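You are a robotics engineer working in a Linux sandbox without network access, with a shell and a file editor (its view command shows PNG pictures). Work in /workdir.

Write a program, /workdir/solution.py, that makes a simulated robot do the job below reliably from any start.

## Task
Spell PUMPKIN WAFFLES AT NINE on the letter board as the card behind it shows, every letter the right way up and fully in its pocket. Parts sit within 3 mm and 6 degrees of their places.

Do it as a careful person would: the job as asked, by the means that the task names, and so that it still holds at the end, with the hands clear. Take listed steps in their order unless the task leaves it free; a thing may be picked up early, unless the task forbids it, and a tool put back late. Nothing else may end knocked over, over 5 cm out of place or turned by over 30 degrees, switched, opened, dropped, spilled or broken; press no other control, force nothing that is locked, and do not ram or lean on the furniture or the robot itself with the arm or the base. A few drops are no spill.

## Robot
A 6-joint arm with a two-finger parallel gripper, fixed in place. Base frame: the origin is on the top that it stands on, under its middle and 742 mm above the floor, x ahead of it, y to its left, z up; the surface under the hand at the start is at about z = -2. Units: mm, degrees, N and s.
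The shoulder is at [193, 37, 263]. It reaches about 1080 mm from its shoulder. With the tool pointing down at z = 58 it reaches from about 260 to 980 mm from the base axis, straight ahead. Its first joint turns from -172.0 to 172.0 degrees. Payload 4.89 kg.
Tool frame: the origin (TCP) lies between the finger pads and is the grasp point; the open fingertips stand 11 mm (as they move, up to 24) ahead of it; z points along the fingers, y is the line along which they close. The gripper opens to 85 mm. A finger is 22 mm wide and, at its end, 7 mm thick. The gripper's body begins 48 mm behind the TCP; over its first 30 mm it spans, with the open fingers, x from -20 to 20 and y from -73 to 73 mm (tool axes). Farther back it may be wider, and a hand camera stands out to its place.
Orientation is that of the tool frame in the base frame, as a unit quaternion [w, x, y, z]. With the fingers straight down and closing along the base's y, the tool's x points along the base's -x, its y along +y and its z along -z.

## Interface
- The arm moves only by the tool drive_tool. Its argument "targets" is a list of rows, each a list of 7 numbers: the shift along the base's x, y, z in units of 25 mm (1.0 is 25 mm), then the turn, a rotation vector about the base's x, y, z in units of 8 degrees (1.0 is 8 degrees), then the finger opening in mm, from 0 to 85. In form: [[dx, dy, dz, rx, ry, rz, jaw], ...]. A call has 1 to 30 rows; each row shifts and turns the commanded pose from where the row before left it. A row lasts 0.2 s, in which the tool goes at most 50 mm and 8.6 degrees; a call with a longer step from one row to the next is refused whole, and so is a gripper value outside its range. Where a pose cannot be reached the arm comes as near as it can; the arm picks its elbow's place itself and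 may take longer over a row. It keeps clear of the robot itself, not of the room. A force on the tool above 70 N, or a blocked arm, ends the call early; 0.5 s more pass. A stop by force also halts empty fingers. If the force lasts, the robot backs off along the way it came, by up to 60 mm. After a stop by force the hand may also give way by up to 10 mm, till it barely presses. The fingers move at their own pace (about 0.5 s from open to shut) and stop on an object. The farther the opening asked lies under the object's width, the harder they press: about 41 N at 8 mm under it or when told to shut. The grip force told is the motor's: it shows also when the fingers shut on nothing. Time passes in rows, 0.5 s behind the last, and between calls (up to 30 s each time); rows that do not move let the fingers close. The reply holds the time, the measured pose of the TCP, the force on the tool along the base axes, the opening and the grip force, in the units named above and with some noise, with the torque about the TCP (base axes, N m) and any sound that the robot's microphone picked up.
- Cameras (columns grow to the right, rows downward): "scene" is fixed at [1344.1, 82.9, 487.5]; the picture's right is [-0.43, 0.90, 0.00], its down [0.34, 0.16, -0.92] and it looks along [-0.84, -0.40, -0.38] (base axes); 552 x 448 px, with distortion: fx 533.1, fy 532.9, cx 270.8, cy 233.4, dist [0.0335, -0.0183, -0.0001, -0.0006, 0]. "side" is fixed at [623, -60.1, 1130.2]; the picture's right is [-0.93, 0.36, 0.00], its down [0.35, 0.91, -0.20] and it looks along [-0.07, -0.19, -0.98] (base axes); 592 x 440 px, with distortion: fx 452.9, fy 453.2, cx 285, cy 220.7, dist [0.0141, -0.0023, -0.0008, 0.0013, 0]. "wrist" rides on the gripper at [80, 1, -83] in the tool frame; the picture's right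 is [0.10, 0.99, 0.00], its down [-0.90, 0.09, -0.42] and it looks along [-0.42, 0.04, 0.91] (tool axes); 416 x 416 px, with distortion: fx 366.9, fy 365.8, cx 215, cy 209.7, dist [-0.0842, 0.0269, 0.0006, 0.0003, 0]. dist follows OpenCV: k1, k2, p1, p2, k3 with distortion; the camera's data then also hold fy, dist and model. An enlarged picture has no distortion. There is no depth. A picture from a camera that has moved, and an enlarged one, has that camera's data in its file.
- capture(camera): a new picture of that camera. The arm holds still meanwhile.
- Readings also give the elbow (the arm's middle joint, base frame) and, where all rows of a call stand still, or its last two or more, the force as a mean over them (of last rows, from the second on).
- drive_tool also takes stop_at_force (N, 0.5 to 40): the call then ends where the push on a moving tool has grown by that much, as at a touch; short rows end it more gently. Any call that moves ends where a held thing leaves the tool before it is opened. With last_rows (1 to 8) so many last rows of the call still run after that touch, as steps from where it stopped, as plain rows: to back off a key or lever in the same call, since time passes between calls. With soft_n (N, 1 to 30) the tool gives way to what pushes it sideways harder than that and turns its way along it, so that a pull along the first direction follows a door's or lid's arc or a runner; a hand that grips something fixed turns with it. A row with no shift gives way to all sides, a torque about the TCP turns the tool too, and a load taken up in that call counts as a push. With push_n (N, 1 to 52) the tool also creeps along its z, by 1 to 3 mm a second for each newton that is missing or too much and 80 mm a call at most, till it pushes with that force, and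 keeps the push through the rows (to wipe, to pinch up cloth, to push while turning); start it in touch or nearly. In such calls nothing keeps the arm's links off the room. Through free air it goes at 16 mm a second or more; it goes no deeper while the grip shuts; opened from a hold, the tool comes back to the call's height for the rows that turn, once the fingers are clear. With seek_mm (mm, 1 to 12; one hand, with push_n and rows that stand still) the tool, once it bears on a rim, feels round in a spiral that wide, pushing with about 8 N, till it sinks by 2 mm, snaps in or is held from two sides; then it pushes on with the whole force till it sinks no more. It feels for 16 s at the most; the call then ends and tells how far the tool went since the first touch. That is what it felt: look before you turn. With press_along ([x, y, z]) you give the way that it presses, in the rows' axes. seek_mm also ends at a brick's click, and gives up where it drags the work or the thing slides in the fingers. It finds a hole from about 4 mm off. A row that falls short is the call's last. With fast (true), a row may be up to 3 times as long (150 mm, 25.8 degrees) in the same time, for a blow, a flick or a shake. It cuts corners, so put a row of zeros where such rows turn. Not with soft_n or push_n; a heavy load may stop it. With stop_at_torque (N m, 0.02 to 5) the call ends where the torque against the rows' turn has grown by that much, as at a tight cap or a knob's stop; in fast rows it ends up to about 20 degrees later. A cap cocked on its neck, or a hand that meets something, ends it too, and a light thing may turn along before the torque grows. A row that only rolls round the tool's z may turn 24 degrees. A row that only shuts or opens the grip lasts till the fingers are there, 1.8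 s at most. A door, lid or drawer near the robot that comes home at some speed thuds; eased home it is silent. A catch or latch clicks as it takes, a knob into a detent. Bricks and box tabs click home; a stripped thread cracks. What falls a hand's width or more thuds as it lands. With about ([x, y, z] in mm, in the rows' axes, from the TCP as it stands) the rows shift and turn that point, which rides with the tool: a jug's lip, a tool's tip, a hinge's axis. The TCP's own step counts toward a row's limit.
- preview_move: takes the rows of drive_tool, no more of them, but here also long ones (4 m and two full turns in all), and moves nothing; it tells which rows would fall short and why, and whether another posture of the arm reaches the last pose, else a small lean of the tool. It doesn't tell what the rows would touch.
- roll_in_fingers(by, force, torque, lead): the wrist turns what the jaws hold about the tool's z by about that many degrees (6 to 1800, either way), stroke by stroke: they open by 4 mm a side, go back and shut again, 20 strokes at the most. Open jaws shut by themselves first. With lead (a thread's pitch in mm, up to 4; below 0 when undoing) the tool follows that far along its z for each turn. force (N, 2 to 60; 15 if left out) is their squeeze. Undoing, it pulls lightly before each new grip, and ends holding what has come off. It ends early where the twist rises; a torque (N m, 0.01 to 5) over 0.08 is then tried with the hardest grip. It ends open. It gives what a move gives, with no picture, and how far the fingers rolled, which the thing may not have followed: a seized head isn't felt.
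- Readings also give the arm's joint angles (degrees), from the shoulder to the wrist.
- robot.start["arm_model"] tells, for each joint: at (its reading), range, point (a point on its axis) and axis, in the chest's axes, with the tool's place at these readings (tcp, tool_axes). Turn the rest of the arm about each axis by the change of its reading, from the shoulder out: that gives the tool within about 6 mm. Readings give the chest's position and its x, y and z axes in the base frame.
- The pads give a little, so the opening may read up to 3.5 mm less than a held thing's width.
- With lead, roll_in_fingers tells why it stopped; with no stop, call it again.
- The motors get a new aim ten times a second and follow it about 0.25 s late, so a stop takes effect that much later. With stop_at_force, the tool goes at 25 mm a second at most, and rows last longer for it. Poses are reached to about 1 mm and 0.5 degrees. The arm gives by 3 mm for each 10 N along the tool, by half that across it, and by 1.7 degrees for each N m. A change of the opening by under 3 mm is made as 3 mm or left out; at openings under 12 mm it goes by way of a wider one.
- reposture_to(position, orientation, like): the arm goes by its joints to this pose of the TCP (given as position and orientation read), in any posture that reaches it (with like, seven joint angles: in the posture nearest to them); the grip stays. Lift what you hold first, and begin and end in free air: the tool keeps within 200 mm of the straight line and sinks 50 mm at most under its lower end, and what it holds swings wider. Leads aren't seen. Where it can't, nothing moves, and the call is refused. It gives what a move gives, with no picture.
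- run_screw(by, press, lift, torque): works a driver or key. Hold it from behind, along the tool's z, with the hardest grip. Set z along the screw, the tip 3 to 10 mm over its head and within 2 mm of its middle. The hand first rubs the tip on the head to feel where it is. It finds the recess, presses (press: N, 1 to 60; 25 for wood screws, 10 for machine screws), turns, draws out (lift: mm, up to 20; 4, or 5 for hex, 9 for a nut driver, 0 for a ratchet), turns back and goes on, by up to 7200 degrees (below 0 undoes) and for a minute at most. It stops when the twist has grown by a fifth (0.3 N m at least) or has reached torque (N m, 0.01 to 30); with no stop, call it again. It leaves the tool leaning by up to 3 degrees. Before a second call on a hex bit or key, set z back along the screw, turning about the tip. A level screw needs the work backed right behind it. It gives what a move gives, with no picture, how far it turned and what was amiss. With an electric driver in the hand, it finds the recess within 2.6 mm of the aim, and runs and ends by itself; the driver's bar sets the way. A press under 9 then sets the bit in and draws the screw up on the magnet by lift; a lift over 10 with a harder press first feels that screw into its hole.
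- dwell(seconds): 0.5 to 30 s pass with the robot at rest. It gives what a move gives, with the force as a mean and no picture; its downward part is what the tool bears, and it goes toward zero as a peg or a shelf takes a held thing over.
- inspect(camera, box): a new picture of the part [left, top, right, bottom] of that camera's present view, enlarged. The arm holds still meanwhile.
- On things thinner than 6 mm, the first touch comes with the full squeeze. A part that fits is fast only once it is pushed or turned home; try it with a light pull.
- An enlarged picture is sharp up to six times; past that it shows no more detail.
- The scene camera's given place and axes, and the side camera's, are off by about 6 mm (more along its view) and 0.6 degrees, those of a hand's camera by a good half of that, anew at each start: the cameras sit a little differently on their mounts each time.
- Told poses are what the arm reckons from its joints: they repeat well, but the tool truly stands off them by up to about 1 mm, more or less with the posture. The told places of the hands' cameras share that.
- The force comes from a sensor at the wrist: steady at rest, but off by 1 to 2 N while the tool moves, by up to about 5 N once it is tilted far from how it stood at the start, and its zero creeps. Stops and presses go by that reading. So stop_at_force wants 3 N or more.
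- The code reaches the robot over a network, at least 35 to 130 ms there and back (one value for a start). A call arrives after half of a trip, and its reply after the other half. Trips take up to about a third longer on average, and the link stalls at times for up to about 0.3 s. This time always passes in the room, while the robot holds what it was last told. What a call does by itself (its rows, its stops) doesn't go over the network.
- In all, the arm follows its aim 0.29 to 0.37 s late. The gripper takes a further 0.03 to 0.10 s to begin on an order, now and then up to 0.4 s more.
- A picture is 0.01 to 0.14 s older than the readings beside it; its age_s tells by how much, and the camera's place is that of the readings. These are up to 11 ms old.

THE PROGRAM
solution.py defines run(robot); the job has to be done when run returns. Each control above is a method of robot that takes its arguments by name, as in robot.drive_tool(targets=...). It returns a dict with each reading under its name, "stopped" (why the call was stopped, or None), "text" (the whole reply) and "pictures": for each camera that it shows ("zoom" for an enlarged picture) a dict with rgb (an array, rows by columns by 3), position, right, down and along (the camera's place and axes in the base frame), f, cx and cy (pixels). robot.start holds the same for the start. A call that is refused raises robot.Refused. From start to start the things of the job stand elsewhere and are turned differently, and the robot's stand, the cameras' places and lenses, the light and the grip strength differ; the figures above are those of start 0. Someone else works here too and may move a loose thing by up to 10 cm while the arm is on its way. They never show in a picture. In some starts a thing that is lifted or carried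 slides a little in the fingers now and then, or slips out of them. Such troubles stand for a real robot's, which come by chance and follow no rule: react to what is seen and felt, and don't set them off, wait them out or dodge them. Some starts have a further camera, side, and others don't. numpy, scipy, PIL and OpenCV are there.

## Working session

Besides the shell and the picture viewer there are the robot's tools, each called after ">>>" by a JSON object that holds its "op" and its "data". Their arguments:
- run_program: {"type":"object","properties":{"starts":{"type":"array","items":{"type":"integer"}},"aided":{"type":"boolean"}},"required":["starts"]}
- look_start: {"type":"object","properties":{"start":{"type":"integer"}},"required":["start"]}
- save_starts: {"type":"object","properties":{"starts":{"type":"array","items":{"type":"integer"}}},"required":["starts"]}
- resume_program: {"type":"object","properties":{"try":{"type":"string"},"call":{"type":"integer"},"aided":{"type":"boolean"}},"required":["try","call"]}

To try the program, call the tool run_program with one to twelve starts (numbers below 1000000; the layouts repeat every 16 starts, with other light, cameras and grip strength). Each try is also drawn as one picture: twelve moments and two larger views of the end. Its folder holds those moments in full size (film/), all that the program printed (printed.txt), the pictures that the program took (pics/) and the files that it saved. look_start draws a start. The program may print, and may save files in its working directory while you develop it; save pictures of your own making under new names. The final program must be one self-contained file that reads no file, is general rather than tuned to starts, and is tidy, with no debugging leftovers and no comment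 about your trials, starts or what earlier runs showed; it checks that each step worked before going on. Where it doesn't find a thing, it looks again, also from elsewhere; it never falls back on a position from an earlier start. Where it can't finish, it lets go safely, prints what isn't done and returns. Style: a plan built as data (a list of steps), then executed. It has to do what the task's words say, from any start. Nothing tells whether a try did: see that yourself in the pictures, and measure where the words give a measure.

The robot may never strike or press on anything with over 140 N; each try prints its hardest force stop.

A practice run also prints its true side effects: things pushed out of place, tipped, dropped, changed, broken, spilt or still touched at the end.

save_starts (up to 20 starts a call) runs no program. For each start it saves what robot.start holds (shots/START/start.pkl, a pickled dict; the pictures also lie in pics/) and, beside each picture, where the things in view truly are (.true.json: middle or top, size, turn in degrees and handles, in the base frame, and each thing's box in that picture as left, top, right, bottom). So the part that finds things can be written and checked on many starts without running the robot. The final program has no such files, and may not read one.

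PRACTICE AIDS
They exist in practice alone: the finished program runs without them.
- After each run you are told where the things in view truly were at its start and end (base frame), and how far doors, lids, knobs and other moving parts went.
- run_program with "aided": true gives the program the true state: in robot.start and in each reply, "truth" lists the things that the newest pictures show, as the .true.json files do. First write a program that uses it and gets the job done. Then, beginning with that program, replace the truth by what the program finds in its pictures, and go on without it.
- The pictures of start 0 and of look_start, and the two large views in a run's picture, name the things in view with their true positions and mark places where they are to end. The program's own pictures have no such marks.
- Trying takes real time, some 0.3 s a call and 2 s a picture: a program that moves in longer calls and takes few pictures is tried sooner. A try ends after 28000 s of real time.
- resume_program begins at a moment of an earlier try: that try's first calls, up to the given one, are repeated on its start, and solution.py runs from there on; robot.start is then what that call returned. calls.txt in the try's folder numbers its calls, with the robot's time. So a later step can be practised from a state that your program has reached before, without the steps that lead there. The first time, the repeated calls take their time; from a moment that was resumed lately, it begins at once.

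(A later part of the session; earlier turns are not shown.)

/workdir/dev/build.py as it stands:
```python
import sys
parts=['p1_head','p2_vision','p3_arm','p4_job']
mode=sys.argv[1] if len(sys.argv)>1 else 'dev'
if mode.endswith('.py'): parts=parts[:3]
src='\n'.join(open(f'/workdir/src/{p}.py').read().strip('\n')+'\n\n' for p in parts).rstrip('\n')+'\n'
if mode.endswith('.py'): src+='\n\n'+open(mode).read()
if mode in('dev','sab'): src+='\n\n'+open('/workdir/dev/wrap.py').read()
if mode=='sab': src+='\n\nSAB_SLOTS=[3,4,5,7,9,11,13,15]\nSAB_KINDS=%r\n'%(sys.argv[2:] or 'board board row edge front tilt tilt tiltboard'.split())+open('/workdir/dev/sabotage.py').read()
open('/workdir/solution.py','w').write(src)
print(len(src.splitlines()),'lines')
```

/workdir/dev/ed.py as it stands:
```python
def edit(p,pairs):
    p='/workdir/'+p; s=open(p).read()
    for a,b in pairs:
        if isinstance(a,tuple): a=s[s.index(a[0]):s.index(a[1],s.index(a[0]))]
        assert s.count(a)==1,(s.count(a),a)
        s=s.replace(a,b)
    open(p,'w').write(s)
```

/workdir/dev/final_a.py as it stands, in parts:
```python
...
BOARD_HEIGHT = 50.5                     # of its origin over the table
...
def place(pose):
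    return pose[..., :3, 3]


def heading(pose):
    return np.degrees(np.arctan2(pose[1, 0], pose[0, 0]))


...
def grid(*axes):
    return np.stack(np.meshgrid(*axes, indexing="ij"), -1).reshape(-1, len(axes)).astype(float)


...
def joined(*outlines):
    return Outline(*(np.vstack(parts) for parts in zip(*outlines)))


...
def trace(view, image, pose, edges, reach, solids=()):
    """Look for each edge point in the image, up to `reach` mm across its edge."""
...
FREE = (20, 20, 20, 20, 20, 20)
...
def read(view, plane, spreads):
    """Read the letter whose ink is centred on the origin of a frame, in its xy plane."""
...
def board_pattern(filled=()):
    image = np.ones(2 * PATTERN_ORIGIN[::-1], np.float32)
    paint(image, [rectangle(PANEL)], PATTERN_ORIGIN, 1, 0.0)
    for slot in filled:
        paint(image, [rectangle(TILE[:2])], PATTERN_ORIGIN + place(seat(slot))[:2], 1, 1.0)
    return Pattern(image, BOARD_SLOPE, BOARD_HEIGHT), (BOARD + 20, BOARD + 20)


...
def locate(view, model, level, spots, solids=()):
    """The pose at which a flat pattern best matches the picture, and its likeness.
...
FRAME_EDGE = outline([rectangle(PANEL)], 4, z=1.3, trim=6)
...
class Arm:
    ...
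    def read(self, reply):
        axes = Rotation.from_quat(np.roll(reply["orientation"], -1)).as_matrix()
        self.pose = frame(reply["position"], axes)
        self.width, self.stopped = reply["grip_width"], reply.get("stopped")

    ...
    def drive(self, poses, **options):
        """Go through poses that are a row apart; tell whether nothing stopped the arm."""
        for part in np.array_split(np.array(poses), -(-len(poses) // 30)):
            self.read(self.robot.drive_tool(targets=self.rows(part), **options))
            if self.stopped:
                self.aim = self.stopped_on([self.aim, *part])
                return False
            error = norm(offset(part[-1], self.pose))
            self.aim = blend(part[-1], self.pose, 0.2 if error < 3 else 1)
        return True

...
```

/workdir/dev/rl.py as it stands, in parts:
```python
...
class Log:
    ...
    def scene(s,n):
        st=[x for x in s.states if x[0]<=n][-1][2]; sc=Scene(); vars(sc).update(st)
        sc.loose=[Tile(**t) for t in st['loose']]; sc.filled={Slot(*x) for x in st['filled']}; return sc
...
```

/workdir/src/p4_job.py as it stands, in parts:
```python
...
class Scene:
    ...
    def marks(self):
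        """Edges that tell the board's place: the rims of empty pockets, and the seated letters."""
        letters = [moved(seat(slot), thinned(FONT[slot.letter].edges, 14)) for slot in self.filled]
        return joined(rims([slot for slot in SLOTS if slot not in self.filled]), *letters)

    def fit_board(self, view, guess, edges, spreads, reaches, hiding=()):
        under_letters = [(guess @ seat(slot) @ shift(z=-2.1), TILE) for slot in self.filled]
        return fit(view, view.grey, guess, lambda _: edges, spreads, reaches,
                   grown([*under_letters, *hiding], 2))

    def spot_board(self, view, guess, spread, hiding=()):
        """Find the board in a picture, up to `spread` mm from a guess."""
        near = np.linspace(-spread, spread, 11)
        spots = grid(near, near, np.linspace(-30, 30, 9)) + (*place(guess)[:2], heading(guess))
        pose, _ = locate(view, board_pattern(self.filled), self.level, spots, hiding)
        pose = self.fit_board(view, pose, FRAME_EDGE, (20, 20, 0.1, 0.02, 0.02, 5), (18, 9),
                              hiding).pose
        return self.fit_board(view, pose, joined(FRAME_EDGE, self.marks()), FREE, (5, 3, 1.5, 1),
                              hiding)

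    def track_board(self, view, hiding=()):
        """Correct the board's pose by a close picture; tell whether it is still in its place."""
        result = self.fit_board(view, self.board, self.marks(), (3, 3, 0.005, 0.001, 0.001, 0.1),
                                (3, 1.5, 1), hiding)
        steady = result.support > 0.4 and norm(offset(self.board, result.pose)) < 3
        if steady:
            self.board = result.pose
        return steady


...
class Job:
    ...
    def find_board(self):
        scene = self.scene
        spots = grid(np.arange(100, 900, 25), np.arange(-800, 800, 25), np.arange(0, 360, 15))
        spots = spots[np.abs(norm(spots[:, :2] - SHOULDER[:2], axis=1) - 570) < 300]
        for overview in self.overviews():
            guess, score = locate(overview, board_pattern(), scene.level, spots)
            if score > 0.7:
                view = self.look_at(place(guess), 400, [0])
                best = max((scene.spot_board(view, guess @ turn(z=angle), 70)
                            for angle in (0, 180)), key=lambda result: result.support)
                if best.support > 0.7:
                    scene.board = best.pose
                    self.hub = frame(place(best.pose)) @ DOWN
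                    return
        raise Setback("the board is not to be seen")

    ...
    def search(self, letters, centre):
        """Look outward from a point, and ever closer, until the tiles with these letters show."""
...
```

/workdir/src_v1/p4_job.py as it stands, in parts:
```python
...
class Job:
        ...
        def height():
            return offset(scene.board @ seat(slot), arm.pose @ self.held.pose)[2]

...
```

```bash
cd /workdir/dev && python3 - <<'E'
from ed import edit
edit('src/p4_job.py',[
(('    def spot_board','    def track_board'),'''    def spot_board(self, view, guess, spread, hiding=()):
        """Find the board in a picture, up to `spread` mm beside a guess and at about its height."""
        near = np.linspace(-spread, spread, 11)
        spots = grid(near, near, np.linspace(-30, 30, 9)) + (*place(guess)[:2], heading(guess))
        results = []
        for level in guess[2, 3] - BOARD_HEIGHT + np.array([0, -11, 11, -22, 22]):
            pose, _ = locate(view, board_pattern(self.filled), level, spots, hiding)
            pose = self.fit_board(view, pose, FRAME_EDGE, (20, 20, 0.1, 0.02, 0.02, 5), (18, 9),
                                  hiding).pose
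            results.append(self.fit_board(view, pose, joined(FRAME_EDGE, self.marks()), FREE,
                                          (5, 3, 1.5, 1), hiding))
            if results[-1].support > 0.85:
                break
        return max(results, key=lambda result: result.support)

'''),
('''                    scene.board = best.pose
''','''                    scene.board, scene.level = best.pose, best.pose[2, 3] - BOARD_HEIGHT
'''),
])
import numpy as np
for s in (160,177):
    R=[l.split() for l in open(f'../runs/021_start{s}/calls.txt')]; t=np.array([float(r[1]) for r in R]); d=np.diff(t,prepend=0); cur=[]
    for r,x in zip(R,d):
        if r[3]=='drive_tool': cur.append(round(float(x),1))
        else:
            if len(cur)>5 or (len(cur)==5 and int(r[0])<75): print(s,r[0],cur)
            cur=[]
E
python3 sm.py 22_160 22_177 | grep -v flipped | cut -c1-400
```

```text
160 53 [2.1, 1.8, 1.4, 1.9, 3.7]
160 59 [1.4, 1.7, 2.2, 1.4, 1.9]
160 67 [2.1, 1.7, 1.6, 2.0, 5.1]
160 73 [1.6, 1.6, 2.2, 1.3, 2.0]
160 154 [2.0, 1.8, 1.4, 1.9, 4.2, 4.1]
160 364 [2.1, 1.8, 1.5, 2.0, 3.9, 4.0]
160 374 [1.6, 1.7, 1.7, 1.2, 0.9, 1.7, 1.2, 1.7, 1.2]
177 57 [2.2, 1.8, 1.3, 2.0, 4.2]
177 63 [1.3, 1.6, 2.4, 1.4, 1.9]
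177 71 [1.9, 1.8, 1.3, 2.0, 3.2]
177 109 [1.9, 1.5, 1.9, 1.1, 1.0, 1.8, 1.1, 2.0, 1.1]
177 121 [1.8, 1.5, 1.5, 1.2, 0.9, 1.7, 0.9, 1.0, 2.3, 1.2, 1.9]
177 211 [1.6, 1.6, 1.8, 1.1, 1.0, 1.7, 1.1, 1.8, 1.2]
177 290 [1.4, 1.8, 1.5, 1.2, 0.9, 1.8, 1.3, 2.0]
177 401 [1.7, 1.8, 1.3, 2.0, 2.1, 1.8, 2.6]
177 458 [2.4, 1.8, 1.3, 2.0, 4.0, 3.8]
## 022_start160 ['[26] calibrate n 8 level -2.79 tilt [11.95 -0.1   0.01] mount [ 0.77  2.11  9.98 -0.18  0.13  0.37] err 0.18'] ['card at [-94.   4.] score 0.134', 'card at [-94.   4.] score 0.134']
  contacts 6 rim 3 seated z 0.41+-0.32 slid med [ 0.34 -0.01 -0.51] big []
  seated 40 mean [-0.02 -0.36 -0.31 -0.62 -0.47  0.01] max [0.9  0.84 1.67 1.87 1.55 0.89] set_down 4 notes 33 min track 0.74 cpu 41
   [94] take RAISED the fingers did not get hold of its tile
## 022_start177 ['[26] calibrate n 8 level -6.90 tilt [12.03  0.05 -0.01] mount [ 1.77 -1.29 -1.18 -0.14  0.2  -0.1 ] err 0.14'] ['card at [-94.    1.5] score 0.132', 'card at [-94.   2.] score 0.130']
  contacts 3 rim 0 seated z 0.11+-0.37 slid med [ 0.59  0.14 -0.41] big [array([-0.39,  0.7 , -0.23,  0.  , -2.35,  0.01]), array([-0.01,  0.46, -5.44,  0.53,  0.01, -0.01])]
  seated 40 mean [ 0.03 -0.34 -0.48 -0.33 -0.1  -0.02] max [1.05 0.96 1.72 2.43 2.1  0.67] set_down 2 notes 32 min track 0.83 cpu 35
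   [84]    reply: stopped in row 7: the held thing left the tool; the commanded pose is now the measured one {'heard': 'thud'} F [0.9, 0.4, 0.2] w 26.4 t 150.8
   [85] insert RAISED the M slipped out of the fingers
```

```bash
cd /workdir && grep -n "touch" runs/022_start160/trace.txt | cut -c1-120; python3 - <<'E'
import re,glob,numpy as np
for f in sorted(glob.glob('/workdir/runs/0*/trace.txt')):
    if int(f.split('/')[3][:3])<14: continue
    T=open(f).read().splitlines(); last=-99
    for i,(a,b) in enumerate(zip(T,T[1:])):
        m=re.search(r'lowered \[(.*?)\]',b)
        if 'touch' in a and m and float(m[1].split()[2])>3.5:
            if i-last>14:
                print('##',f[14:28]); 
                for l in T[i-3:i+16]:
                    if 'STEP' in l: break
                    if 'touch' not in l and not re.search(r'lowered \[.* (9|10|11)\.\d* *\]',l): print('  ',l[:150])
            last=i
E
```

```text
49:[55]    reply: stopped in row 8: touch {} F [0.9, 0.0, 1.2] w 40.1 t 107.8
61:[70]    reply: stopped in row 9: touch {} F [1.0, -0.5, 1.2] w 40.1 t 136.3
73:[84]    reply: stopped in row 9: touch {} F [1.1, -0.9, 1.5] w 40.1 t 159.8
237:[277]    reply: stopped in row 11: touch {} F [2.1, 1.1, 2.3] w 40.1 t 484.9
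246:[290]    reply: stopped in row 5: touch {} F [-0.1, -0.5, 0.4] w 40.1 t 510.2
275:[323]    reply: stopped in row 10: touch {} F [1.3, -1.1, 1.0] w 31.9 t 567.4
308:[366]    reply: stopped in row 11: touch {} F [1.0, -0.4, 1.1] w 31.9 t 641.2
317:[380]    reply: stopped in row 5: touch {} F [0.1, -0.1, 0.2] w 40.1 t 668.7
320:[383]    reply: stopped in row 5: touch {} F [0.1, -1.3, -0.2] w 40.1 t 672.5
## 014_start10/tr
   [294] measure_held True slid [0.2  0.61 1.16 0.08 0.19 0.11] at [ 0.3   0.1  23.47]
   [294] track support 0.99 n 270 moved [-0.38  1.12  0.    0.07]
   [297]    lowered [-0.04 -0.15  5.99]
   [300]    lowered [-0.06 -0.13  0.16]
   [302] insert True
   [303] shows_seated True W 1.00 [ 0.14 -0.35 -0.73  0.01 -0.07  0.12]
## 014_start10/tr
   [805] measure_held True slid [-0.18  0.17 -0.41  0.1  -0.6   0.11] at [-0.45  0.11 22.61]
   [805] track support 0.95 n 229 moved [ 0.14 -0.86  0.    0.07]
   [808]    lowered [ 0.15 -0.36  5.48]
   [811]    lowered [0.25 0.57 5.37]
   [815] measure_held True slid [-0.14  0.27 -0.05  0.06 -0.08  0.06] at [-0.59 -0.16 22.67]
   [815] track support 0.97 n 228 moved [ 0.19  0.18  0.   -0.01]
   [818]    lowered [-0.27  0.54  0.97]
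   [820] insert True
   [821] shows_seated True E 1.00 [-0.12 -0.26 -0.41 -0.44 -0.48  0.24]
## 014_start10/tr
   [1102] take None
   [1104] measure_held True slid [ 0.39 -0.3  -0.56 -0.03  0.45  0.05] at [-0.54 -0.06 22.86]
   [1104] track support 0.86 n 210 moved [-0.34 -0.39  0.    0.02]
   [1106]    lowered [ 0.44 -0.37 24.54]
   [1109] measure_held True slid [ 0.07  0.46  0.14 -0.02  0.17  0.02] at [-0.61  0.39 22.71]
   [1109] track support 0.87 n 210 moved [ 0.13  0.07  0.   -0.01]
   [1111]    lowered [ 0.11 -0.22 25.16]
   [1114] measure_held True slid [ 0.11 -0.2  -0.47 -0.   -0.02  0.  ] at [-0.71  0.19 23.19]
   [1114] track support 0.85 n 212 moved [-0.14 -0.19  0.    0.  ]
   [1116]    lowered [ 0.45  0.02 24.53]
   [1117] insert False
   [1119] measure_held True slid [-1.52 -0.16 -2.43 -0.04  1.03  0.07] at [ 0.83  0.03 25.6 ]
   [1119] note EFINOR
   [1123] set_down None
   [1123] best_grasp N at [313.6   87.78   5.4 ] 10 cost 11.2 jaw 56.0 tilt 10
## 014_start10/tr
   [1129] take None
   [1131] measure_held True slid [ 0.72  0.36 -0.42 -0.02  0.6   0.03] at [-0.6   0.23 22.51]
   [1131] track support 0.84 n 212 moved [ 0.12  0.09  0.   -0.01]
   [1133]    lowered [-0.01 -0.06 25.02]
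   [1136] measure_held True slid [ 0.39 -0.25 -0.14 -0.01 -0.03  0.01] at [-0.98 -0.02 22.66]
   [1136] track support 0.87 n 212 moved [ 0.07 -0.3   0.    0.02]
   [1138]    lowered [ 0.07 -0.26 24.99]
   [1141] measure_held True slid [-0.16  0.19 -0.11  0.   -0.12 -0.01] at [-0.82  0.17 22.76]
   [1141] track support 0.86 n 209 moved [ 0.02  0.21  0.   -0.01]
   [1143]    lowered [ 0.05 -0.22 24.68]
   [1144] insert False
   [1146] measure_held True slid [-1.19 -0.09  1.54  0.01  0.9   0.01] at [ 0.36  0.08 21.22]
   [1146] note EFINOR
   [1150] set_down None
   [1150] best_grasp N at [313.6   87.78   5.4 ] 10 cost 11.2 jaw 56.0 tilt 10
## 014_start10/tr
   [1156] take None
   [1158] measure_held True slid [ 0.15  0.43 -0.64 -0.01  0.71  0.01] at [ 0.01  0.4  22.54]
   [1158] track support 0.86 n 211 moved [-0.27 -0.15  0.    0.01]
   [1160]    lowered [ 0.25 -0.46 24.71]
   [1163] measure_held True slid [-0.02 -0.04  0.33 -0.01 -0.13  0.01] at [ 0.03  0.36 22.21]
   [1163] track support 0.86 n 213 moved [ 0.18  0.15  0.   -0.03]
   [1165]    lowered [-0.32  0.07 25.11]
   [1168] measure_held True slid [ 0.2  -0.2   0.06 -0.01  0.02  0.01] at [-0.17  0.16 22.15]
   [1168] track support 0.87 n 213 moved [-0.03 -0.08  0.    0.  ]
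   [1170]    lowered [-0.55  0.14 25.01]
   [1171] insert False
   [1173] measure_held True slid [-0.12 -0.01  0.3   0.02  0.05 -0.02] at [-0.06  0.15 21.84]
   [1173] note EFINOR
   [1177] set_down None
   [1177] best_grasp N at [313.6   87.78   5.4 ] 10 cost 11.2 jaw 56.0 tilt 10
## 014_start10/tr
   [1183] take None
   [1185] measure_held True slid [ 0.09  0.44 -0.63 -0.02  0.47  0.01] at [-0.16  0.13 22.33]
   [1185] track support 0.87 n 215 moved [-0.13  0.05  0.    0.01]
   [1187]    lowered [ 0.05 -0.38 24.87]
   [1190] measure_held True slid [ 0.31  0.05  0.06 -0.01  0.17 -0.01] at [-0.46  0.18 22.28]
   [1190] track support 0.88 n 212 moved [0.23 0.1  0.   0.  ]
   [1192]    lowered [ 0.32 -0.65 24.95]
   [1195] measure_held True slid [ 0.16  0.06  0.26 -0.01 -0.05 -0.01] at [-0.62  0.24 22.02]
   [1195] track support 0.87 n 210 moved [-0.03 -0.    0.    0.01]
   [1197]    lowered [ 0.13 -0.1  25.21]
   [1198] insert False
   [1200] measure_held True slid [-1.1  -0.17  0.83  0.01  0.73  0.01] at [ 0.47  0.08 21.18]
   [1200] note EFINOR
   [1204] set_down None
   [1204] best_grasp N at [313.6   87.78   5.4 ] 10 cost 11.3 jaw 56.0 tilt 10
## 014_start10/tr
   [1210] take None
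   [1212] measure_held True slid [ 0.4   0.26 -0.46 -0.03  0.53  0.04] at [ 0.07  0.25 22.35]
   [1212] track support 0.87 n 210 moved [-0.04  0.02  0.   -0.  ]
   [1214]    lowered [ 0.28  0.38 24.75]
   [1217] measure_held True slid [-0.04  0.06  0.05 -0.03  0.17  0.04] at [ 0.1   0.31 22.3 ]
   [1217] track support 0.86 n 211 moved [ 0.06 -0.1   0.   -0.  ]
   [1219]    lowered [ 0.74  0.08 25.09]
   [1222] measure_held True slid [-0.12  0.04  0.13 -0.01  0.03  0.02] at [ 0.22  0.35 22.18]
   [1222] track support 0.87 n 212 moved [ 0.01  0.08  0.   -0.  ]
   [1224]    lowered [ 0.38  0.27 25.1 ]
   [1225] insert False
   [1227] measure_held True slid [-1.14 -0.27  1.22  0.02  0.83  0.01] at [ 1.34  0.08 20.93]
   [1227] note EFINOR
   [1231] set_down None
   [1231] best_grasp N at [313.6   87.78   5.4 ] 10 cost 11.2 jaw 56.0 tilt 10
## 014_start10/tr
   [1237] take None
   [1239] measure_held True slid [ 0.58  0.19 -0.22 -0.03  0.6   0.04] at [-0.45  0.38 22.02]
   [1239] track support 0.88 n 209 moved [ 0.05  0.09  0.   -0.01]
   [1241]    lowered [ 0.44  0.03 25.29]
   [1244] measure_held True slid [-0.32 -0.15 -0.36 -0.02  0.11  0.02] at [-0.12  0.23 22.38]
   [1244] track support 0.89 n 210 moved [-0.12 -0.13  0.    0.05]
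   [1246]    lowered [ 0.28 -0.13 24.75]
   [1249] measure_held True slid [ 0.09  0.13  0.38 -0.02 -0.    0.01] at [-0.22  0.36 22.  ]
   [1249] track support 0.87 n 212 moved [ 0.02  0.11  0.   -0.06]
   [1251]    lowered [-0.07 -0.06 25.11]
   [1252] insert False
   [1254] measure_held True slid [-1.13 -0.17  0.93 -0.    0.73  0.01] at [ 0.91  0.19 21.06]
   [1254] note EFINOR
   [1258] set_down None
   [1258] best_grasp N at [313.6   87.78   5.4 ] 10 cost 11.2 jaw 56.0 tilt 10
## 014_start10/tr
   [1264] take None
   [1266] measure_held True slid [ 0.84  0.61 -0.52 -0.01  0.56  0.03] at [-0.33  0.38 22.22]
   [1266] track support 0.88 n 209 moved [ 0.13 -0.07  0.    0.01]
   [1268]    lowered [ 0.2   0.07 24.99]
   [1271] measure_held True slid [-0.25 -0.26 -0.31 -0.01  0.01  0.02] at [-0.08  0.12 22.53]
   [1271] track support 0.89 n 211 moved [-0.2  -0.17  0.    0.03]
   [1273]    lowered [ 0.55 -0.35 24.44]
   [1276] measure_held True slid [-0.12  0.02  0.17 -0.02 -0.01  0.03] at [ 0.04  0.13 22.36]
   [1276] track support 0.88 n 210 moved [-0.08 -0.11  0.   -0.05]
   [1278]    lowered [ 0.21 -0.   24.66]
   [1279] insert False
   [1281] measure_held True slid [ 2.13 -0.28 -2.06 -0.   -1.5   0.01] at [-2.08 -0.14 24.44]
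   [1281] note EFINOR
   [1285] set_down None
   [1285] best_grasp N at [313.6   87.78   5.4 ] 10 cost 11.3 jaw 56.0 tilt 10
## 014_start10/tr
   [1291] take None
   [1293] measure_held True slid [ 0.03  0.31 -0.44 -0.01  0.57 -0.  ] at [ 0.08  0.49 22.44]
   [1293] track support 0.88 n 211 moved [ 0.06  0.17  0.   -0.  ]
   [1295]    lowered [ 0.22  0.16 24.99]
   [1298] measure_held True slid [ 0.49 -0.22 -0.08 -0.01  0.04  0.  ] at [-0.41  0.27 22.53]
   [1298] track support 0.88 n 212 moved [ 0.13 -0.1   0.    0.02]
   [1300]    lowered [ 0.27  0.17 24.87]
   [1303] measure_held True slid [ 0.02 -0.2  -0.28 -0.01 -0.01  0.01] at [-0.43  0.07 22.81]
   [1303] track support 0.87 n 212 moved [ 0.06  0.02  0.   -0.01]
   [1305]    lowered [ 0.17 -0.08 24.81]
   [1306] insert False
   [1308] measure_held True slid [ 1.76 -0.18 -4.71 -0.   -1.61  0.  ] at [-2.14 -0.1  27.53]
   [1308] note EFINOR
   [1312] set_down None
   [1312] best_grasp N at [313.6   87.78   5.4 ] 10 cost 11.3 jaw 56.0 tilt 10
## 014_start10/tr
   [1318] take None
   [1320] measure_held True slid [ 0.78  0.26 -0.6  -0.02  0.53  0.03] at [-0.87  0.26 22.8 ]
   [1320] track support 0.89 n 209 moved [0.15 0.26 0.   0.  ]
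   [1322]    lowered [-0.14 -0.24 24.76]
   [1325] measure_held True slid [-0.41 -0.31  0.31 -0.03  0.03  0.04] at [-0.46 -0.05 22.48]
   [1325] track support 0.88 n 210 moved [-0.23 -0.17  0.    0.02]
   [1327]    lowered [ 0.21 -0.27 24.84]
   [1330] measure_held True slid [ 0.06 -0.09 -0.08 -0.02  0.06  0.03] at [-0.52 -0.13 22.56]
   [1330] track support 0.86 n 209 moved [ 0.08 -0.02  0.   -0.01]
   [1332]    lowered [-0.09  0.04 25.19]
   [1333] insert False
   [1335] measure_held True slid [ 1.87  0.43 -2.2  -0.02 -1.66  0.05] at [-2.37  0.29 24.78]
   [1335] note EFINOR
   [1339] set_down None
   [1339] best_grasp N at [313.6   87.78   5.4 ] 10 cost 11.3 jaw 56.0 tilt 10
## 014_start10/tr
   [1345] take None
   [1347] measure_held True slid [ 0.44  0.06 -0.61 -0.02  0.46  0.01] at [-0.75  0.28 22.51]
   [1347] track support 0.87 n 210 moved [-0.07  0.05  0.   -0.  ]
   [1349]    lowered [ 0.33 -0.2  24.82]
   [1352] measure_held True slid [ 0.16 -0.21 -0.11 -0.03  0.18  0.03] at [-0.91  0.07 22.62]
   [1352] track support 0.88 n 210 moved [ 0.18  0.1   0.   -0.  ]
   [1354]    lowered [ 0.14  0.12 24.84]
   [1357] measure_held True slid [-0.2   0.05  0.19 -0.01 -0.02  0.01] at [-0.72  0.13 22.42]
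   [1357] track support 0.88 n 212 moved [-0.3  -0.25  0.    0.02]
   [1359]    lowered [ 0.44 -0.08 25.01]
   [1360] insert False
   [1362] measure_held True slid [-1.33 -0.23  1.24  0.02  0.81 -0.01] at [ 0.59 -0.11 21.17]
   [1362] note EFINOR
   [1366] set_down None
   [1366] best_grasp N at [313.6   87.78   5.4 ] 10 cost 11.2 jaw 56.0 tilt 10
## 014_start10/tr
   [1372] take None
   [1374] measure_held True slid [ 0.75  0.18 -0.6   0.03  0.47 -0.05] at [-0.6   0.06 22.7 ]
   [1374] track support 0.87 n 209 moved [ 0.19 -0.02  0.   -0.02]
   [1376]    lowered [ 0.19 -0.19 24.85]
   [1379] measure_held True slid [-0.26  0.35 -0.04 -0.02  0.13  0.01] at [-0.33  0.41 22.73]
   [1379] track support 0.87 n 212 moved [-0.29  0.17  0.    0.01]
   [1381]    lowered [ 0.28 -0.26 24.66]
   [1384] measure_held True slid [ 0.23 -0.25  0.14 -0.02 -0.08  0.01] at [-0.56  0.16 22.6 ]
   [1384] track support 0.87 n 212 moved [0.3  0.   0.   0.01]
   [1386]    lowered [ 0.47 -0.05 24.9 ]
   [1387] insert False
   [1389] measure_held True slid [-0.82 -0.02  0.62 -0.    0.4   0.01] at [ 0.25  0.13 21.97]
   [1389] note EFINOR
   [1393] set_down None
   [1393] best_grasp N at [313.6   87.78   5.4 ] 10 cost 11.2 jaw 56.0 tilt 10
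## 014_start10/tr
   [1399] take None
   [1401] measure_held True slid [-0.01  0.07 -0.44 -0.    0.72 -0.01] at [-0.09  0.18 22.04]
   [1401] track support 0.87 n 210 moved [-0.18 -0.06  0.   -0.02]
   [1403]    lowered [ 0.03  0.01 24.94]
   [1406] measure_held True slid [ 0.08  0.03  0.42  0.01  0.06 -0.03] at [-0.17  0.2  21.61]
   [1406] track support 0.85 n 210 moved [0.19 0.15 0.   0.01]
   [1408]    lowered [ 0.74 -0.36 25.42]
   [1411] measure_held True slid [ 0.15  0.04 -0.34  0.   -0.06 -0.01] at [-0.32  0.25 21.95]
   [1411] track support 0.88 n 213 moved [-0.07 -0.13  0.   -0.01]
   [1413]    lowered [ 0.43  0.07 25.03]
   [1414] insert False
   [1416] measure_held True slid [ 1.75 -0.19 -1.8  -0.04 -1.55  0.06] at [-2.05  0.07 23.78]
   [1416] note EFINOR
   [1420] set_down None
   [1420] best_grasp N at [313.6   87.78   5.4 ] 10 cost 11.3 jaw 56.0 tilt 10
## 014_start10/tr
   [1426] take None
   [1428] measure_held True slid [ 0.26  0.25 -0.22 -0.06  0.72  0.08] at [-0.13  0.09 22.22]
   [1428] track support 0.84 n 210 moved [ 0.07  0.1   0.   -0.02]
   [1430]    lowered [ 0.28 -0.17 25.09]
   [1433] measure_held True slid [ 0.18  0.42 -0.52 -0.04 -0.08  0.06] at [-0.31  0.5  22.74]
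   [1433] track support 0.88 n 210 moved [-0.21  0.14  0.    0.02]
   [1435]    lowered [ 0.44  0.26 24.74]
   [1438] measure_held True slid [-0.16 -0.21  0.38 -0.03  0.05  0.05] at [-0.15  0.29 22.36]
   [1438] track support 0.88 n 210 moved [0.11 0.   0.   0.01]
   [1440]    lowered [ 0.28  0.02 25.02]
   [1441] insert False
   [1443] measure_held True slid [ 2.22 -0.54 -1.88 -0.02 -1.6   0.05] at [-2.36 -0.26 24.26]
   [1443] note EFINOR
   [1447] set_down None
   [1447] best_grasp N at [313.6   87.78   5.4 ] 10 cost 11.3 jaw 56.0 tilt 10
## 014_start10/tr
   [1453] take None
   [1455] measure_held True slid [ 0.32  0.23 -0.69 -0.04  0.62  0.06] at [ 0.02  0.28 22.39]
   [1455] track support 0.88 n 210 moved [ 0.03 -0.14  0.   -0.  ]
   [1457]    lowered [ 0.31  0.16 24.88]
   [1460] measure_held True slid [ 0.15 -0.14  0.06 -0.01  0.09  0.04] at [-0.14  0.14 22.33]
   [1460] track support 0.88 n 212 moved [ 0.07 -0.12  0.   -0.  ]
   [1462]    lowered [ 0.32 -0.23 24.91]
   [1465] measure_held True slid [ 0.    0.    0.01 -0.   -0.01  0.02] at [-0.14  0.14 22.32]
   [1465] track support 0.87 n 212 moved [ 0.03  0.05  0.   -0.02]
   [1467]    lowered [ 0.25 -0.23 24.81]
   [1468] insert False
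   [1470] measure_held True slid [ 1.75 -0.18 -2.1  -0.04 -1.43  0.07] at [-1.85 -0.05 24.44]
   [1470] note EFINOR
   [1474] set_down None
   [1474] best_grasp N at [313.6   87.78   5.4 ] 10 cost 11.3 jaw 56.0 tilt 10
## 014_start10/tr
   [1480] take None
   [1482] measure_held True slid [ 0.96  0.24 -0.23 -0.1   0.48  0.14] at [-1.13  0.04 22.03]
   [1482] track support 0.87 n 209 moved [ 0.21 -0.11  0.    0.04]
   [1484]    lowered [ 0.25 -0.42 25.06]
   [1487] measure_held True slid [-0.14  0.37 -0.03 -0.03  0.1   0.06] at [-0.99  0.41 22.05]
   [1487] track support 0.87 n 210 moved [-0.16  0.31  0.   -0.03]
   [1489]    lowered [ 0.15  0.17 24.82]
   [1492] measure_held True slid [-0.31 -0.21 -0.06 -0.01  0.05  0.03] at [-0.68  0.2  22.11]
   [1492] track support 0.86 n 212 moved [-0.   -0.13  0.   -0.02]
   [1494]    lowered [ 0.01 -0.11 25.08]
   [1495] insert False
   [1497] measure_held True slid [-1.52  0.11 -2.51  0.    1.39  0.02] at [ 0.87  0.3  24.6 ]
   [1497] note EFINOR
   [1501] set_down None
   [1501] best_grasp N at [313.6   87.78   5.4 ] 10 cost 11.2 jaw 56.0 tilt 10
## 014_start10/tr
   [1507] take None
   [1509] measure_held True slid [ 0.59  0.89 -0.65 -0.06  0.88  0.09] at [-0.39  0.6  22.55]
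< truncated lines 270-448 >
....04]
   [2101]    lowered [ 0.72 -0.74 16.47]
   [2104] measure_held True slid [-0.16  0.14  0.11 -0.   -0.04  0.  ] at [-0.45  0.03 22.3 ]
   [2104] track support 0.76 n 128 moved [-0.24  0.09  0.    0.01]
   [2106]    lowered [ 0.5  -0.42 16.51]
   [2107] insert False
   [2109] measure_held True slid [-0.47 -0.34 -0.67  0.01 -0.65  0.02] at [-0.9   0.37 22.98]
   [2109] note FNOR
   [2113] set_down None
   [2113] best_grasp F at [1176.38 -464.08    0.13] 20 cost inf jaw 0
## 014_start10/tr
   [2119] take None
   [2121] measure_held True slid [-0.67  0.17 -0.41  0.01 -0.85  0.03] at [-0.76 -0.23 22.51]
   [2121] track support 0.76 n 128 moved [-0.08 -0.05  0.    0.01]
   [2123]    lowered [ 0.24  0.11 16.02]
   [2126] measure_held True slid [ 0.38 -0.55  0.16 -0.01 -0.06  0.  ] at [-0.38  0.31 22.35]
   [2126] track support 0.76 n 128 moved [ 0.14 -0.16  0.    0.01]
   [2128]    lowered [-0.22  0.29 15.95]
   [2131] measure_held True slid [-0.23  0.11 -0.04  0.    0.1   0.01] at [-0.6   0.2  22.39]
   [2131] track support 0.75 n 128 moved [-0.05  0.08  0.   -0.03]
   [2133]    lowered [ 0.67  0.04 16.18]
   [2134] insert False
   [2136] measure_held True slid [-0.43  0.07 -0.63  0.   -0.63  0.01] at [-1.03  0.13 23.03]
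   [2136] note FNOR
   [2140] set_down None
   [2140] best_grasp F at [1176.38 -464.08    0.13] 20 cost inf jaw 0
## 014_start10/tr
   [2146] take None
   [2148] measure_held True slid [-0.23  0.02 -0.12  0.04 -0.74  0.06] at [-0.74 -0.01 22.42]
   [2148] track support 0.76 n 126 moved [0.13 0.09 0.   0.02]
   [2150]    lowered [ 0.33  0.03 15.88]
   [2153] measure_held True slid [-0.26  0.08 -0.38  0.   -0.02  0.02] at [-1.  -0.1 22.8]
   [2153] track support 0.75 n 128 moved [-0.12  0.13  0.    0.02]
   [2155]    lowered [ 0.4   0.06 14.78]
   [2158] measure_held True slid [ 0.3  -0.51  0.33 -0.    0.08  0.01] at [-0.7   0.41 22.47]
   [2158] track support 0.76 n 129 moved [ 0.17 -0.27  0.    0.  ]
   [2160]    lowered [-0.3  -0.05 14.88]
   [2161] insert False
   [2163] measure_held True slid [-0.27  0.12 -0.39  0.02 -0.63  0.03] at [-0.97  0.29 22.86]
   [2163] note FNOR
   [2167] set_down None
   [2167] best_grasp F at [1176.38 -464.08    0.13] 20 cost inf jaw 0
## 014_start10/tr
   [2173] take None
   [2175] measure_held True slid [-0.09 -0.2  -0.24  0.01 -0.79  0.03] at [-0.2   0.01 22.54]
   [2175] track support 0.75 n 125 moved [-0.1  -0.01  0.    0.01]
   [2177]    lowered [ 0.1  -0.52 14.17]
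   [2180] measure_held True slid [ 0.03 -0.1  -0.04  0.02  0.05  0.04] at [-0.18  0.12 22.58]
   [2180] track support 0.74 n 128 moved [ 0.11  0.09  0.   -0.01]
   [2186] measure_held True slid [-0.1  -0.01 -0.39  0.02 -0.05  0.02] at [-0.27  0.12 22.97]
   [2186] track support 0.75 n 129 moved [-0.01  0.19  0.   -0.  ]
   [2189]    lowered [0.06 0.39 0.17]
   [2191] insert True
   [2192] shows_seated True F 1.00 [-0.21  0.04 -0.73 -0.45 -0.61  0.06]
## 014_start10/tr
   [2422] take None
   [2424] measure_held True slid [ 0.06  0.21 -0.46 -0.03  0.39  0.06] at [ 0.07  0.28 22.55]
   [2424] track support 0.75 n 127 moved [-0.61  0.3   0.   -0.15]
   [2426]    lowered [-0.18  0.22 24.84]
   [2429] measure_held True slid [ 0.22 -0.11 -0.05 -0.04 -0.09  0.06] at [-0.15  0.17 22.61]
   [2429] track support 0.76 n 127 moved [ 0.09 -0.2   0.   -0.01]
   [2431]    lowered [ 0.13 -0.46 24.95]
   [2434] measure_held True slid [-0.39  0.12 -0.   -0.02  0.    0.06] at [ 0.24  0.29 22.6 ]
   [2434] track support 0.78 n 125 moved [-0.33  0.02  0.    0.01]
   [2436]    lowered [ 0.25 -0.11 24.68]
   [2437] insert False
   [2439] measure_held True slid [-0.05 -0.21 -0.23 -0.02  0.23  0.05] at [ 0.29  0.08 22.83]
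   [2439] note FOR
   [2443] set_down None
   [2443] best_grasp N at [ 366.4  -234.81    5.4 ] -80 cost 2.1 jaw 56.0 tilt 0
## 014_start10/tr
   [3097] take None
   [3099] measure_held True slid [ 0.59  0.59 -0.47 -0.01  0.34  0.02] at [-0.    0.17 22.07]
   [3099] track support 0.76 n 126 moved [-0.74  0.44  0.   -0.01]
   [3101]    lowered [ 0.19 -0.09 24.88]
   [3104] measure_held True slid [ 0.04  0.1  -0.04 -0.01  0.09  0.02] at [-0.04  0.27 22.12]
   [3104] track support 0.79 n 125 moved [-0.02 -0.1   0.    0.04]
   [3106]    lowered [-0.16  0.49 24.96]
   [3109] measure_held True slid [-0.17 -0.19  0.06 -0.01  0.02  0.01] at [ 0.13  0.08 22.06]
   [3109] track support 0.79 n 125 moved [ 0.06 -0.1   0.   -0.02]
   [3111]    lowered [ 0.21  0.24 24.84]
   [3112] insert False
   [3114] measure_held True slid [-1.01  0.18  0.86 -0.01  0.9   0.03] at [ 1.13  0.27 21.19]
   [3114] note OR
   [3118] set_down None
   [3118] best_grasp N at [ 366.56 -234.98    5.4 ] -80 cost 2.1 jaw 56.0 tilt 0
## 014_start12/tr
   [193] measure_held True slid [-0.89  0.66 -0.83  0.04 -0.88  0.06] at [-0.55 -0.21 23.04]
   [193] track support 0.97 n 102 moved [-0.73  0.03  0.    0.08]
   [196]    lowered [-0.05  0.17  5.97]
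   [199]    lowered [-0.23 -0.17  0.32]
   [201] insert True
   [202] shows_seated True N 0.99 [ 0.92 -0.39  0.58 -0.09 -1.13  0.02]
## 015_start15/tr
   [111] measure_held True slid [-0.36 -0.49 -1.1  -0.02 -0.72 -0.04] at [-0.11  0.16 23.57]
   [111] track support 0.97 n 346 moved [ 0.12 -0.06 -0.   -0.03]
   [114]    lowered [-0.03  0.05  5.02]
   [117]    lowered [-0.18  0.27  1.2 ]
   [119] insert True
   [120] shows_seated True K 0.98 [ 0.16 -0.26  0.12  0.19 -0.05 -0.09]
## 015_start20/tr
   [108] measure_held True slid [-0.5   0.88 -0.56 -0.07 -0.8  -0.06] at [-0.7  -0.47 22.63]
   [108] track support 0.92 n 265 moved [-0.66  0.84  0.    0.04]
   [111]    lowered [-0.22  0.01  6.37]
   [114]    lowered [-0.56 -0.18  6.1 ]
   [118] measure_held True slid [ 0.38 -0.24 -0.48 -0.07  0.12 -0.07] at [-0.31 -0.23 23.11]
   [118] track support 0.97 n 270 moved [ 0.18 -0.23  0.    0.01]
   [121]    lowered [-0.42 -0.06  5.3 ]
   [124]    lowered [1.38 0.22 6.35]
   [127]    lowered [-0.43 -0.07 -0.53]
## 016_start10/tr
   [250] measure_held True slid [-0.65 -0.26 -0.18  0.01 -0.52  0.04] at [-0.67  0.18 22.35]
   [250] track support 0.96 n 332 moved [ 0.11 -0.42  0.    0.04]
   [253]    lowered [-0.16  0.2   5.7 ]
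   [256]    lowered [-0.38  0.19  0.07]
   [258] insert True
## 016_start10/tr
   [442] measure_held True slid [-0.43 -0.18 -0.19  0.04 -0.63  0.04] at [-0.01  0.3  22.27]
   [442] track support 1.00 n 195 moved [ 0.27 -0.19  0.    0.02]
   [445]    lowered [ 0.1  -0.01  6.07]
   [448]    lowered [-0.17  0.25  5.7 ]
   [452] measure_held True slid [ 0.26 -0.15  0.22  0.03  0.08  0.03] at [ 0.25  0.45 22.04]
   [452] track support 0.99 n 200 moved [ 0.11 -0.24  0.   -0.02]
   [455]    lowered [0.18 0.02 0.28]
   [457] insert True
## 016_start10/tr
   [570] measure_held True slid [ 0.29  0.65 -0.67  0.01  0.68 -0.05] at [-0.38  0.83 22.55]
   [570] track support 1.00 n 17 moved [-0.   -0.17  0.   -0.  ]
   [573]    lowered [0.17 0.24 4.92]
   [576]    lowered [0.38 0.05 1.18]
   [578] insert True
## 017_start10/tr
   [316] measure_held True slid [-0.33  0.   -0.07  0.07 -0.46  0.08] at [-0.42  0.1  21.94] score 0.98 sup 0.96
   [316] track support 0.99 n 110 moved [-0.51 -0.29  0.    0.01]
   [319]    lowered [-0.34  0.08  6.38]
   [322]    lowered [0.01 0.15 6.37]
   [326] measure_held True slid [ 0.    0.3  -0.5   0.04 -0.51  0.06] at [-0.41 -0.2  22.44] score 0.98 sup 0.96
   [326] track support 1.00 n 113 moved [ 0.23  0.28  0.   -0.  ]
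   [329]    lowered [-0.21  0.5   5.6 ]
   [332]    lowered [1.47 0.28 7.29]
   [335]    lowered [-0.95 -0.32  0.05]
   [337] insert True
## 018_start10/tr
   [802] measure_held True slid [-0.12  0.29 -2.77 -0.06  0.97  0.13] at [-2.73  0.23 26.88] score 0.98 sup 1.00
   [802] track support 0.68 n 37 moved [-2.25 -0.23  0.   -0.01]
   [805]    lowered [-0.03 -0.01  7.13]
   [808]    lowered [0.09 0.3  6.98]
   [812] measure_held True slid [-0.22  0.09  0.08 -0.01  0.24  0.06] at [-2.5   0.32 26.83] score 0.98 sup 1.00
   [812] track support 0.75 n 51 moved [-0.15  0.14  0.   -0.01]
   [815]    lowered [-0.49  0.45  7.25]
   [818]    lowered [ 2.28 -0.15  6.01]
   [821]    lowered [-0.75  0.45  7.22]
## 018_start10/tr
   [850] measure_held True slid [-0.17  0.6  -0.35 -0.01  0.71  0.02] at [ 0.17  0.41 22.32] score 0.98 sup 0.99
   [850] track support 0.67 n 33 moved [-0.99 -0.16  0.   -0.03]
   [853]    lowered [-0.15 -0.16  7.25]
   [856]    lowered [-0.23  0.34  7.24]
   [860] measure_held True slid [ 0.14 -0.08 -0.1  -0.03  0.18  0.04] at [ 0.03  0.33 22.43] score 0.98 sup 0.99
   [860] track support 0.58 n 31 moved [-2.21  0.11  0.   -0.02]
   [863]    lowered [ 0.03 -0.05  7.08]
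   [866]    lowered [ 1.44 -0.05  6.88]
   [869]    lowered [-0.33 -0.11  7.2 ]
## 018_start10/tr
   [917] measure_held True slid [ 0.06  0.17 -0.65 -0.01  0.76  0.01] at [-0.49  0.19 22.53] score 0.98 sup 0.99
   [917] track support 0.61 n 33 moved [ 0.32 -0.49  0.    0.  ]
   [920]    lowered [0.37 0.23 6.97]
   [923]    lowered [ 0.57 -0.29  6.97]
   [927] measure_held True slid [ 0.13  0.3   0.23 -0.01  0.19  0.01] at [-0.62  0.49 22.3 ] score 0.98 sup 0.99
   [927] track support 0.58 n 33 moved [-1.5   0.32  0.    0.  ]
   [930]    lowered [ 0.9  -0.04  7.05]
   [933]    lowered [0.97 0.23 7.3 ]
   [936]    lowered [0.89 0.3  7.29]
## 018_start10/tr
   [984] measure_held True slid [ 0.11  0.53 -0.17 -0.03  0.69  0.04] at [-0.07  0.41 22.45] score 0.98 sup 0.99
   [984] track support 0.64 n 33 moved [ 0.34 -0.23  0.   -0.01]
   [987]    lowered [-0.07  0.32  7.26]
   [990]    lowered [0.57 0.25 7.17]
   [994] measure_held True slid [ 0.06  0.02 -0.16 -0.03  0.11  0.05] at [-0.13  0.43 22.61] score 0.98 sup 0.98
   [994] track support 0.61 n 33 moved [-0.83  0.08  0.   -0.  ]
   [997]    lowered [0.33 0.43 6.96]
   [1000]    lowered [1.61 0.15 6.82]
   [1003]    lowered [ 0.38 -0.08  7.18]
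## 018_start10/tr
   [1031] measure_held True slid [ 0.45  0.53 -0.57  0.02  0.82 -0.03] at [ 0.28  0.49 22.35] score 0.98 sup 1.00
   [1031] track support 0.44 n 45 moved [ 1.77 -0.1   0.   -0.  ]
   [1034]    lowered [0.17 0.27 7.31]
   [1037]    lowered [0.31 0.3  7.21]
   [1041] measure_held True slid [-0.02  0.01  0.04 -0.02 -0.03  0.04] at [ 0.3   0.51 22.31] score 0.98 sup 1.00
   [1041] track support 0.55 n 31 moved [ 0.48 -0.02  0.    0.01]
   [1044]    lowered [ 0.31 -0.32  7.19]
   [1047]    lowered [ 1.65 -0.12  6.94]
   [1050]    lowered [-0.37 -0.05  6.92]
## 018_start10/tr
   [1171] measure_held True slid [ 0.43  0.2  -0.34 -0.01  0.78  0.  ] at [-0.38  0.31 22.62] score 0.98 sup 0.99
   [1171] track support 0.42 n 45 moved [ 1.61 -0.12  0.   -0.01]
   [1174]    lowered [0.45 0.2  7.2 ]
   [1177]    lowered [0.35 0.16 7.41]
   [1181] measure_held True slid [ 0.01  0.19  0.07  0.01  0.11 -0.02] at [-0.4   0.5  22.55] score 0.98 sup 0.99
   [1181] track support 0.66 n 32 moved [ 1.23  0.1   0.   -0.01]
   [1184]    lowered [0.02 0.12 7.3 ]
   [1187]    lowered [1.47 0.09 7.41]
   [1190]    lowered [-0.67 -0.2   7.27]
## 018_start10/tr
   [1238] measure_held True slid [-0.09  1.08 -0.37 -0.05  0.83  0.1 ] at [ 0.1   0.76 22.25] score 0.98 sup 1.00
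   [1238] track support 0.52 n 31 moved [-0.44  0.31  0.   -0.02]
   [1241]    lowered [0.68 0.04 7.14]
   [1244]    lowered [0.17 0.49 6.94]
   [1248] measure_held True slid [ 0.05 -0.22 -0.06 -0.04  0.05  0.08] at [ 0.06  0.54 22.31] score 0.98 sup 1.00
   [1248] track support 0.61 n 31 moved [ 1.04 -0.2   0.   -0.  ]
   [1251]    lowered [0.22 0.11 6.96]
   [1254]    lowered [ 1.11 -0.12  6.89]
   [1257]    lowered [-0.71  0.17  6.81]
## 018_start16/tr
   [301] measure_held True slid [-0.25  0.09 -0.1  -0.07  0.36  0.1 ] at [ 0.57  0.14 21.55] score 0.95 sup 0.99
   [301] track support 0.99 n 157 moved [-0.77  1.27  0.    0.01]
   [304]    lowered [0.04 0.36 6.2 ]
   [307]    lowered [0.31 0.27 0.19]
   [309] insert True
   [310] shows_seated True W 1.00 [ 0.03  0.04 -0.16 -0.72  0.31 -0.17]
## 019_start10/tr
   [172] measure_held True slid [-0.22 -0.21  0.11  0.05 -0.06  0.06] at [-0.18  0.4  22.87] score 0.95 sup 0.93
   [172] track support 0.96 n 261 moved [ 0.99 -0.38  0.   -0.  ]
   [175]    lowered [-0.08 -0.06  5.57]
   [178]    lowered [1.55 0.22 7.04]
   [181]    lowered [-0.74 -0.32 -0.  ]
   [183] insert True
   [184] shows_seated True I 1.01 [-0.9  -0.05 -0.41  0.04 -0.89  0.25]
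## 019_start10/tr
   [193] measure_held True slid [-0.32 -0.32 -0.06  0.06 -0.12  0.05] at [-0.54  0.2  22.44] score 0.97 sup 0.92
   [193] track support 0.94 n 170 moved [-0.19  0.05  0.   -0.01]
   [196]    lowered [-0.01  0.18  6.53]
   [199]    lowered [0.2  0.13 5.93]
   [203] measure_held True slid [ 0.1  -0.09 -0.19  0.04 -0.01  0.03] at [-0.45  0.29 22.62] score 0.97 sup 0.92
   [203] track support 0.93 n 168 moved [ 0.01  0.06  0.   -0.02]
   [206]    lowered [0.1  0.03 1.04]
   [208] insert True
   [209] shows_seated True N 1.00 [-0.   -0.15 -0.26 -0.13 -0.57  0.3 ]
## 019_start12/tr
   [292] measure_held True slid [-0.55 -0.17 -0.74  0.15 -0.76  0.19] at [-0.81  0.15 23.21] score 0.98 sup 0.92
   [292] track support 0.81 n 140 moved [ 0.26 -0.46  0.    0.02]
   [295]    lowered [0.01 0.48 6.1 ]
   [298]    lowered [-0.07  0.14  0.54]
   [300] insert True
   [301] shows_seated True N 1.00 [ 0.15  0.16  0.78  0.15 -0.92  0.55]
## 019_start12/tr
   [337] measure_held True slid [-0.37  0.26 -0.84  0.05 -1.12  0.06] at [ 0.04  0.02 22.45] score 0.97 sup 0.97
   [337] track support 0.94 n 227 moved [-0.18  1.74  0.   -0.03]
   [340]    lowered [-0.27  0.02  5.89]
   [343]    lowered [-0.04 -0.57  0.2 ]
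   [345] insert True
   [346] shows_seated True W 0.99 [-0.04 -0.45  0.32  0.01 -0.6   0.08]
## 019_start12/tr
   [474] measure_held True slid [-0.01  0.19 -0.43  0.   -0.12  0.01] at [-5.26 -0.04 24.61] score 0.98 sup 0.90
   [474] track support 0.91 n 88 moved [ 0.33 -0.82  0.    0.02]
   [477]    lowered [0.09 0.02 5.41]
   [480]    lowered [ 0.14 -0.01  5.63]
   [483]    lowered [-0.77  0.04  0.5 ]
   [485] insert True
   [486] shows_seated True S 0.99 [-0.66 -0.52  0.58 -0.42 -1.7   0.04]
## 022_start160/t
   [287] measure_held True slid [ 0.88 -0.35 -0.45  0.06  0.9  -0.06] at [-0.72 -0.08 22.44] score 0.88 sup 0.98
   [287] track support 0.88 n 214 moved [-0.25  0.51  0.   -0.05]
   [290]    lowered [-0.2   0.14  6.07]
   [293]    lowered [-0.23 -0.02  0.38]
   [295] insert True
   [296] shows_seated True T 0.99 [-0.62 -0.59  0.26 -1.38  0.47 -0.69]
## 022_start160/t
   [377] measure_held True slid [ 0.64  0.01 -0.5   0.03  0.61 -0.03] at [-1.06 -0.14 22.49] score 0.95 sup 0.99
   [377] track support 0.77 n 99 moved [-0.83  0.19  0.    0.01]
   [380]    lowered [-0.01  0.33  5.34]
   [383]    lowered [ 0.2  -0.09  5.33]
   [387] measure_held True slid [ 0.34  0.04  0.01  0.   -0.09  0.01] at [-1.4  -0.1  22.48] score 0.95 sup 0.99
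   [387] track support 0.74 n 99 moved [0.37 0.26 0.   0.02]
   [390]    lowered [ 0.2  -0.01  0.28]
   [392] insert True
   [393] shows_seated True E 0.99 [-0.38 -0.75  0.08 -0.89  0.15 -0.25]
```

```bash
cd /workdir && rm -f runs/014_*/log*.part runs/018_*/log*.part; df -h . | tail -1; python3 dev/build.py dev
```

```text
/dev/vda        252G  4.8G   77G   6% /
1886 lines
```

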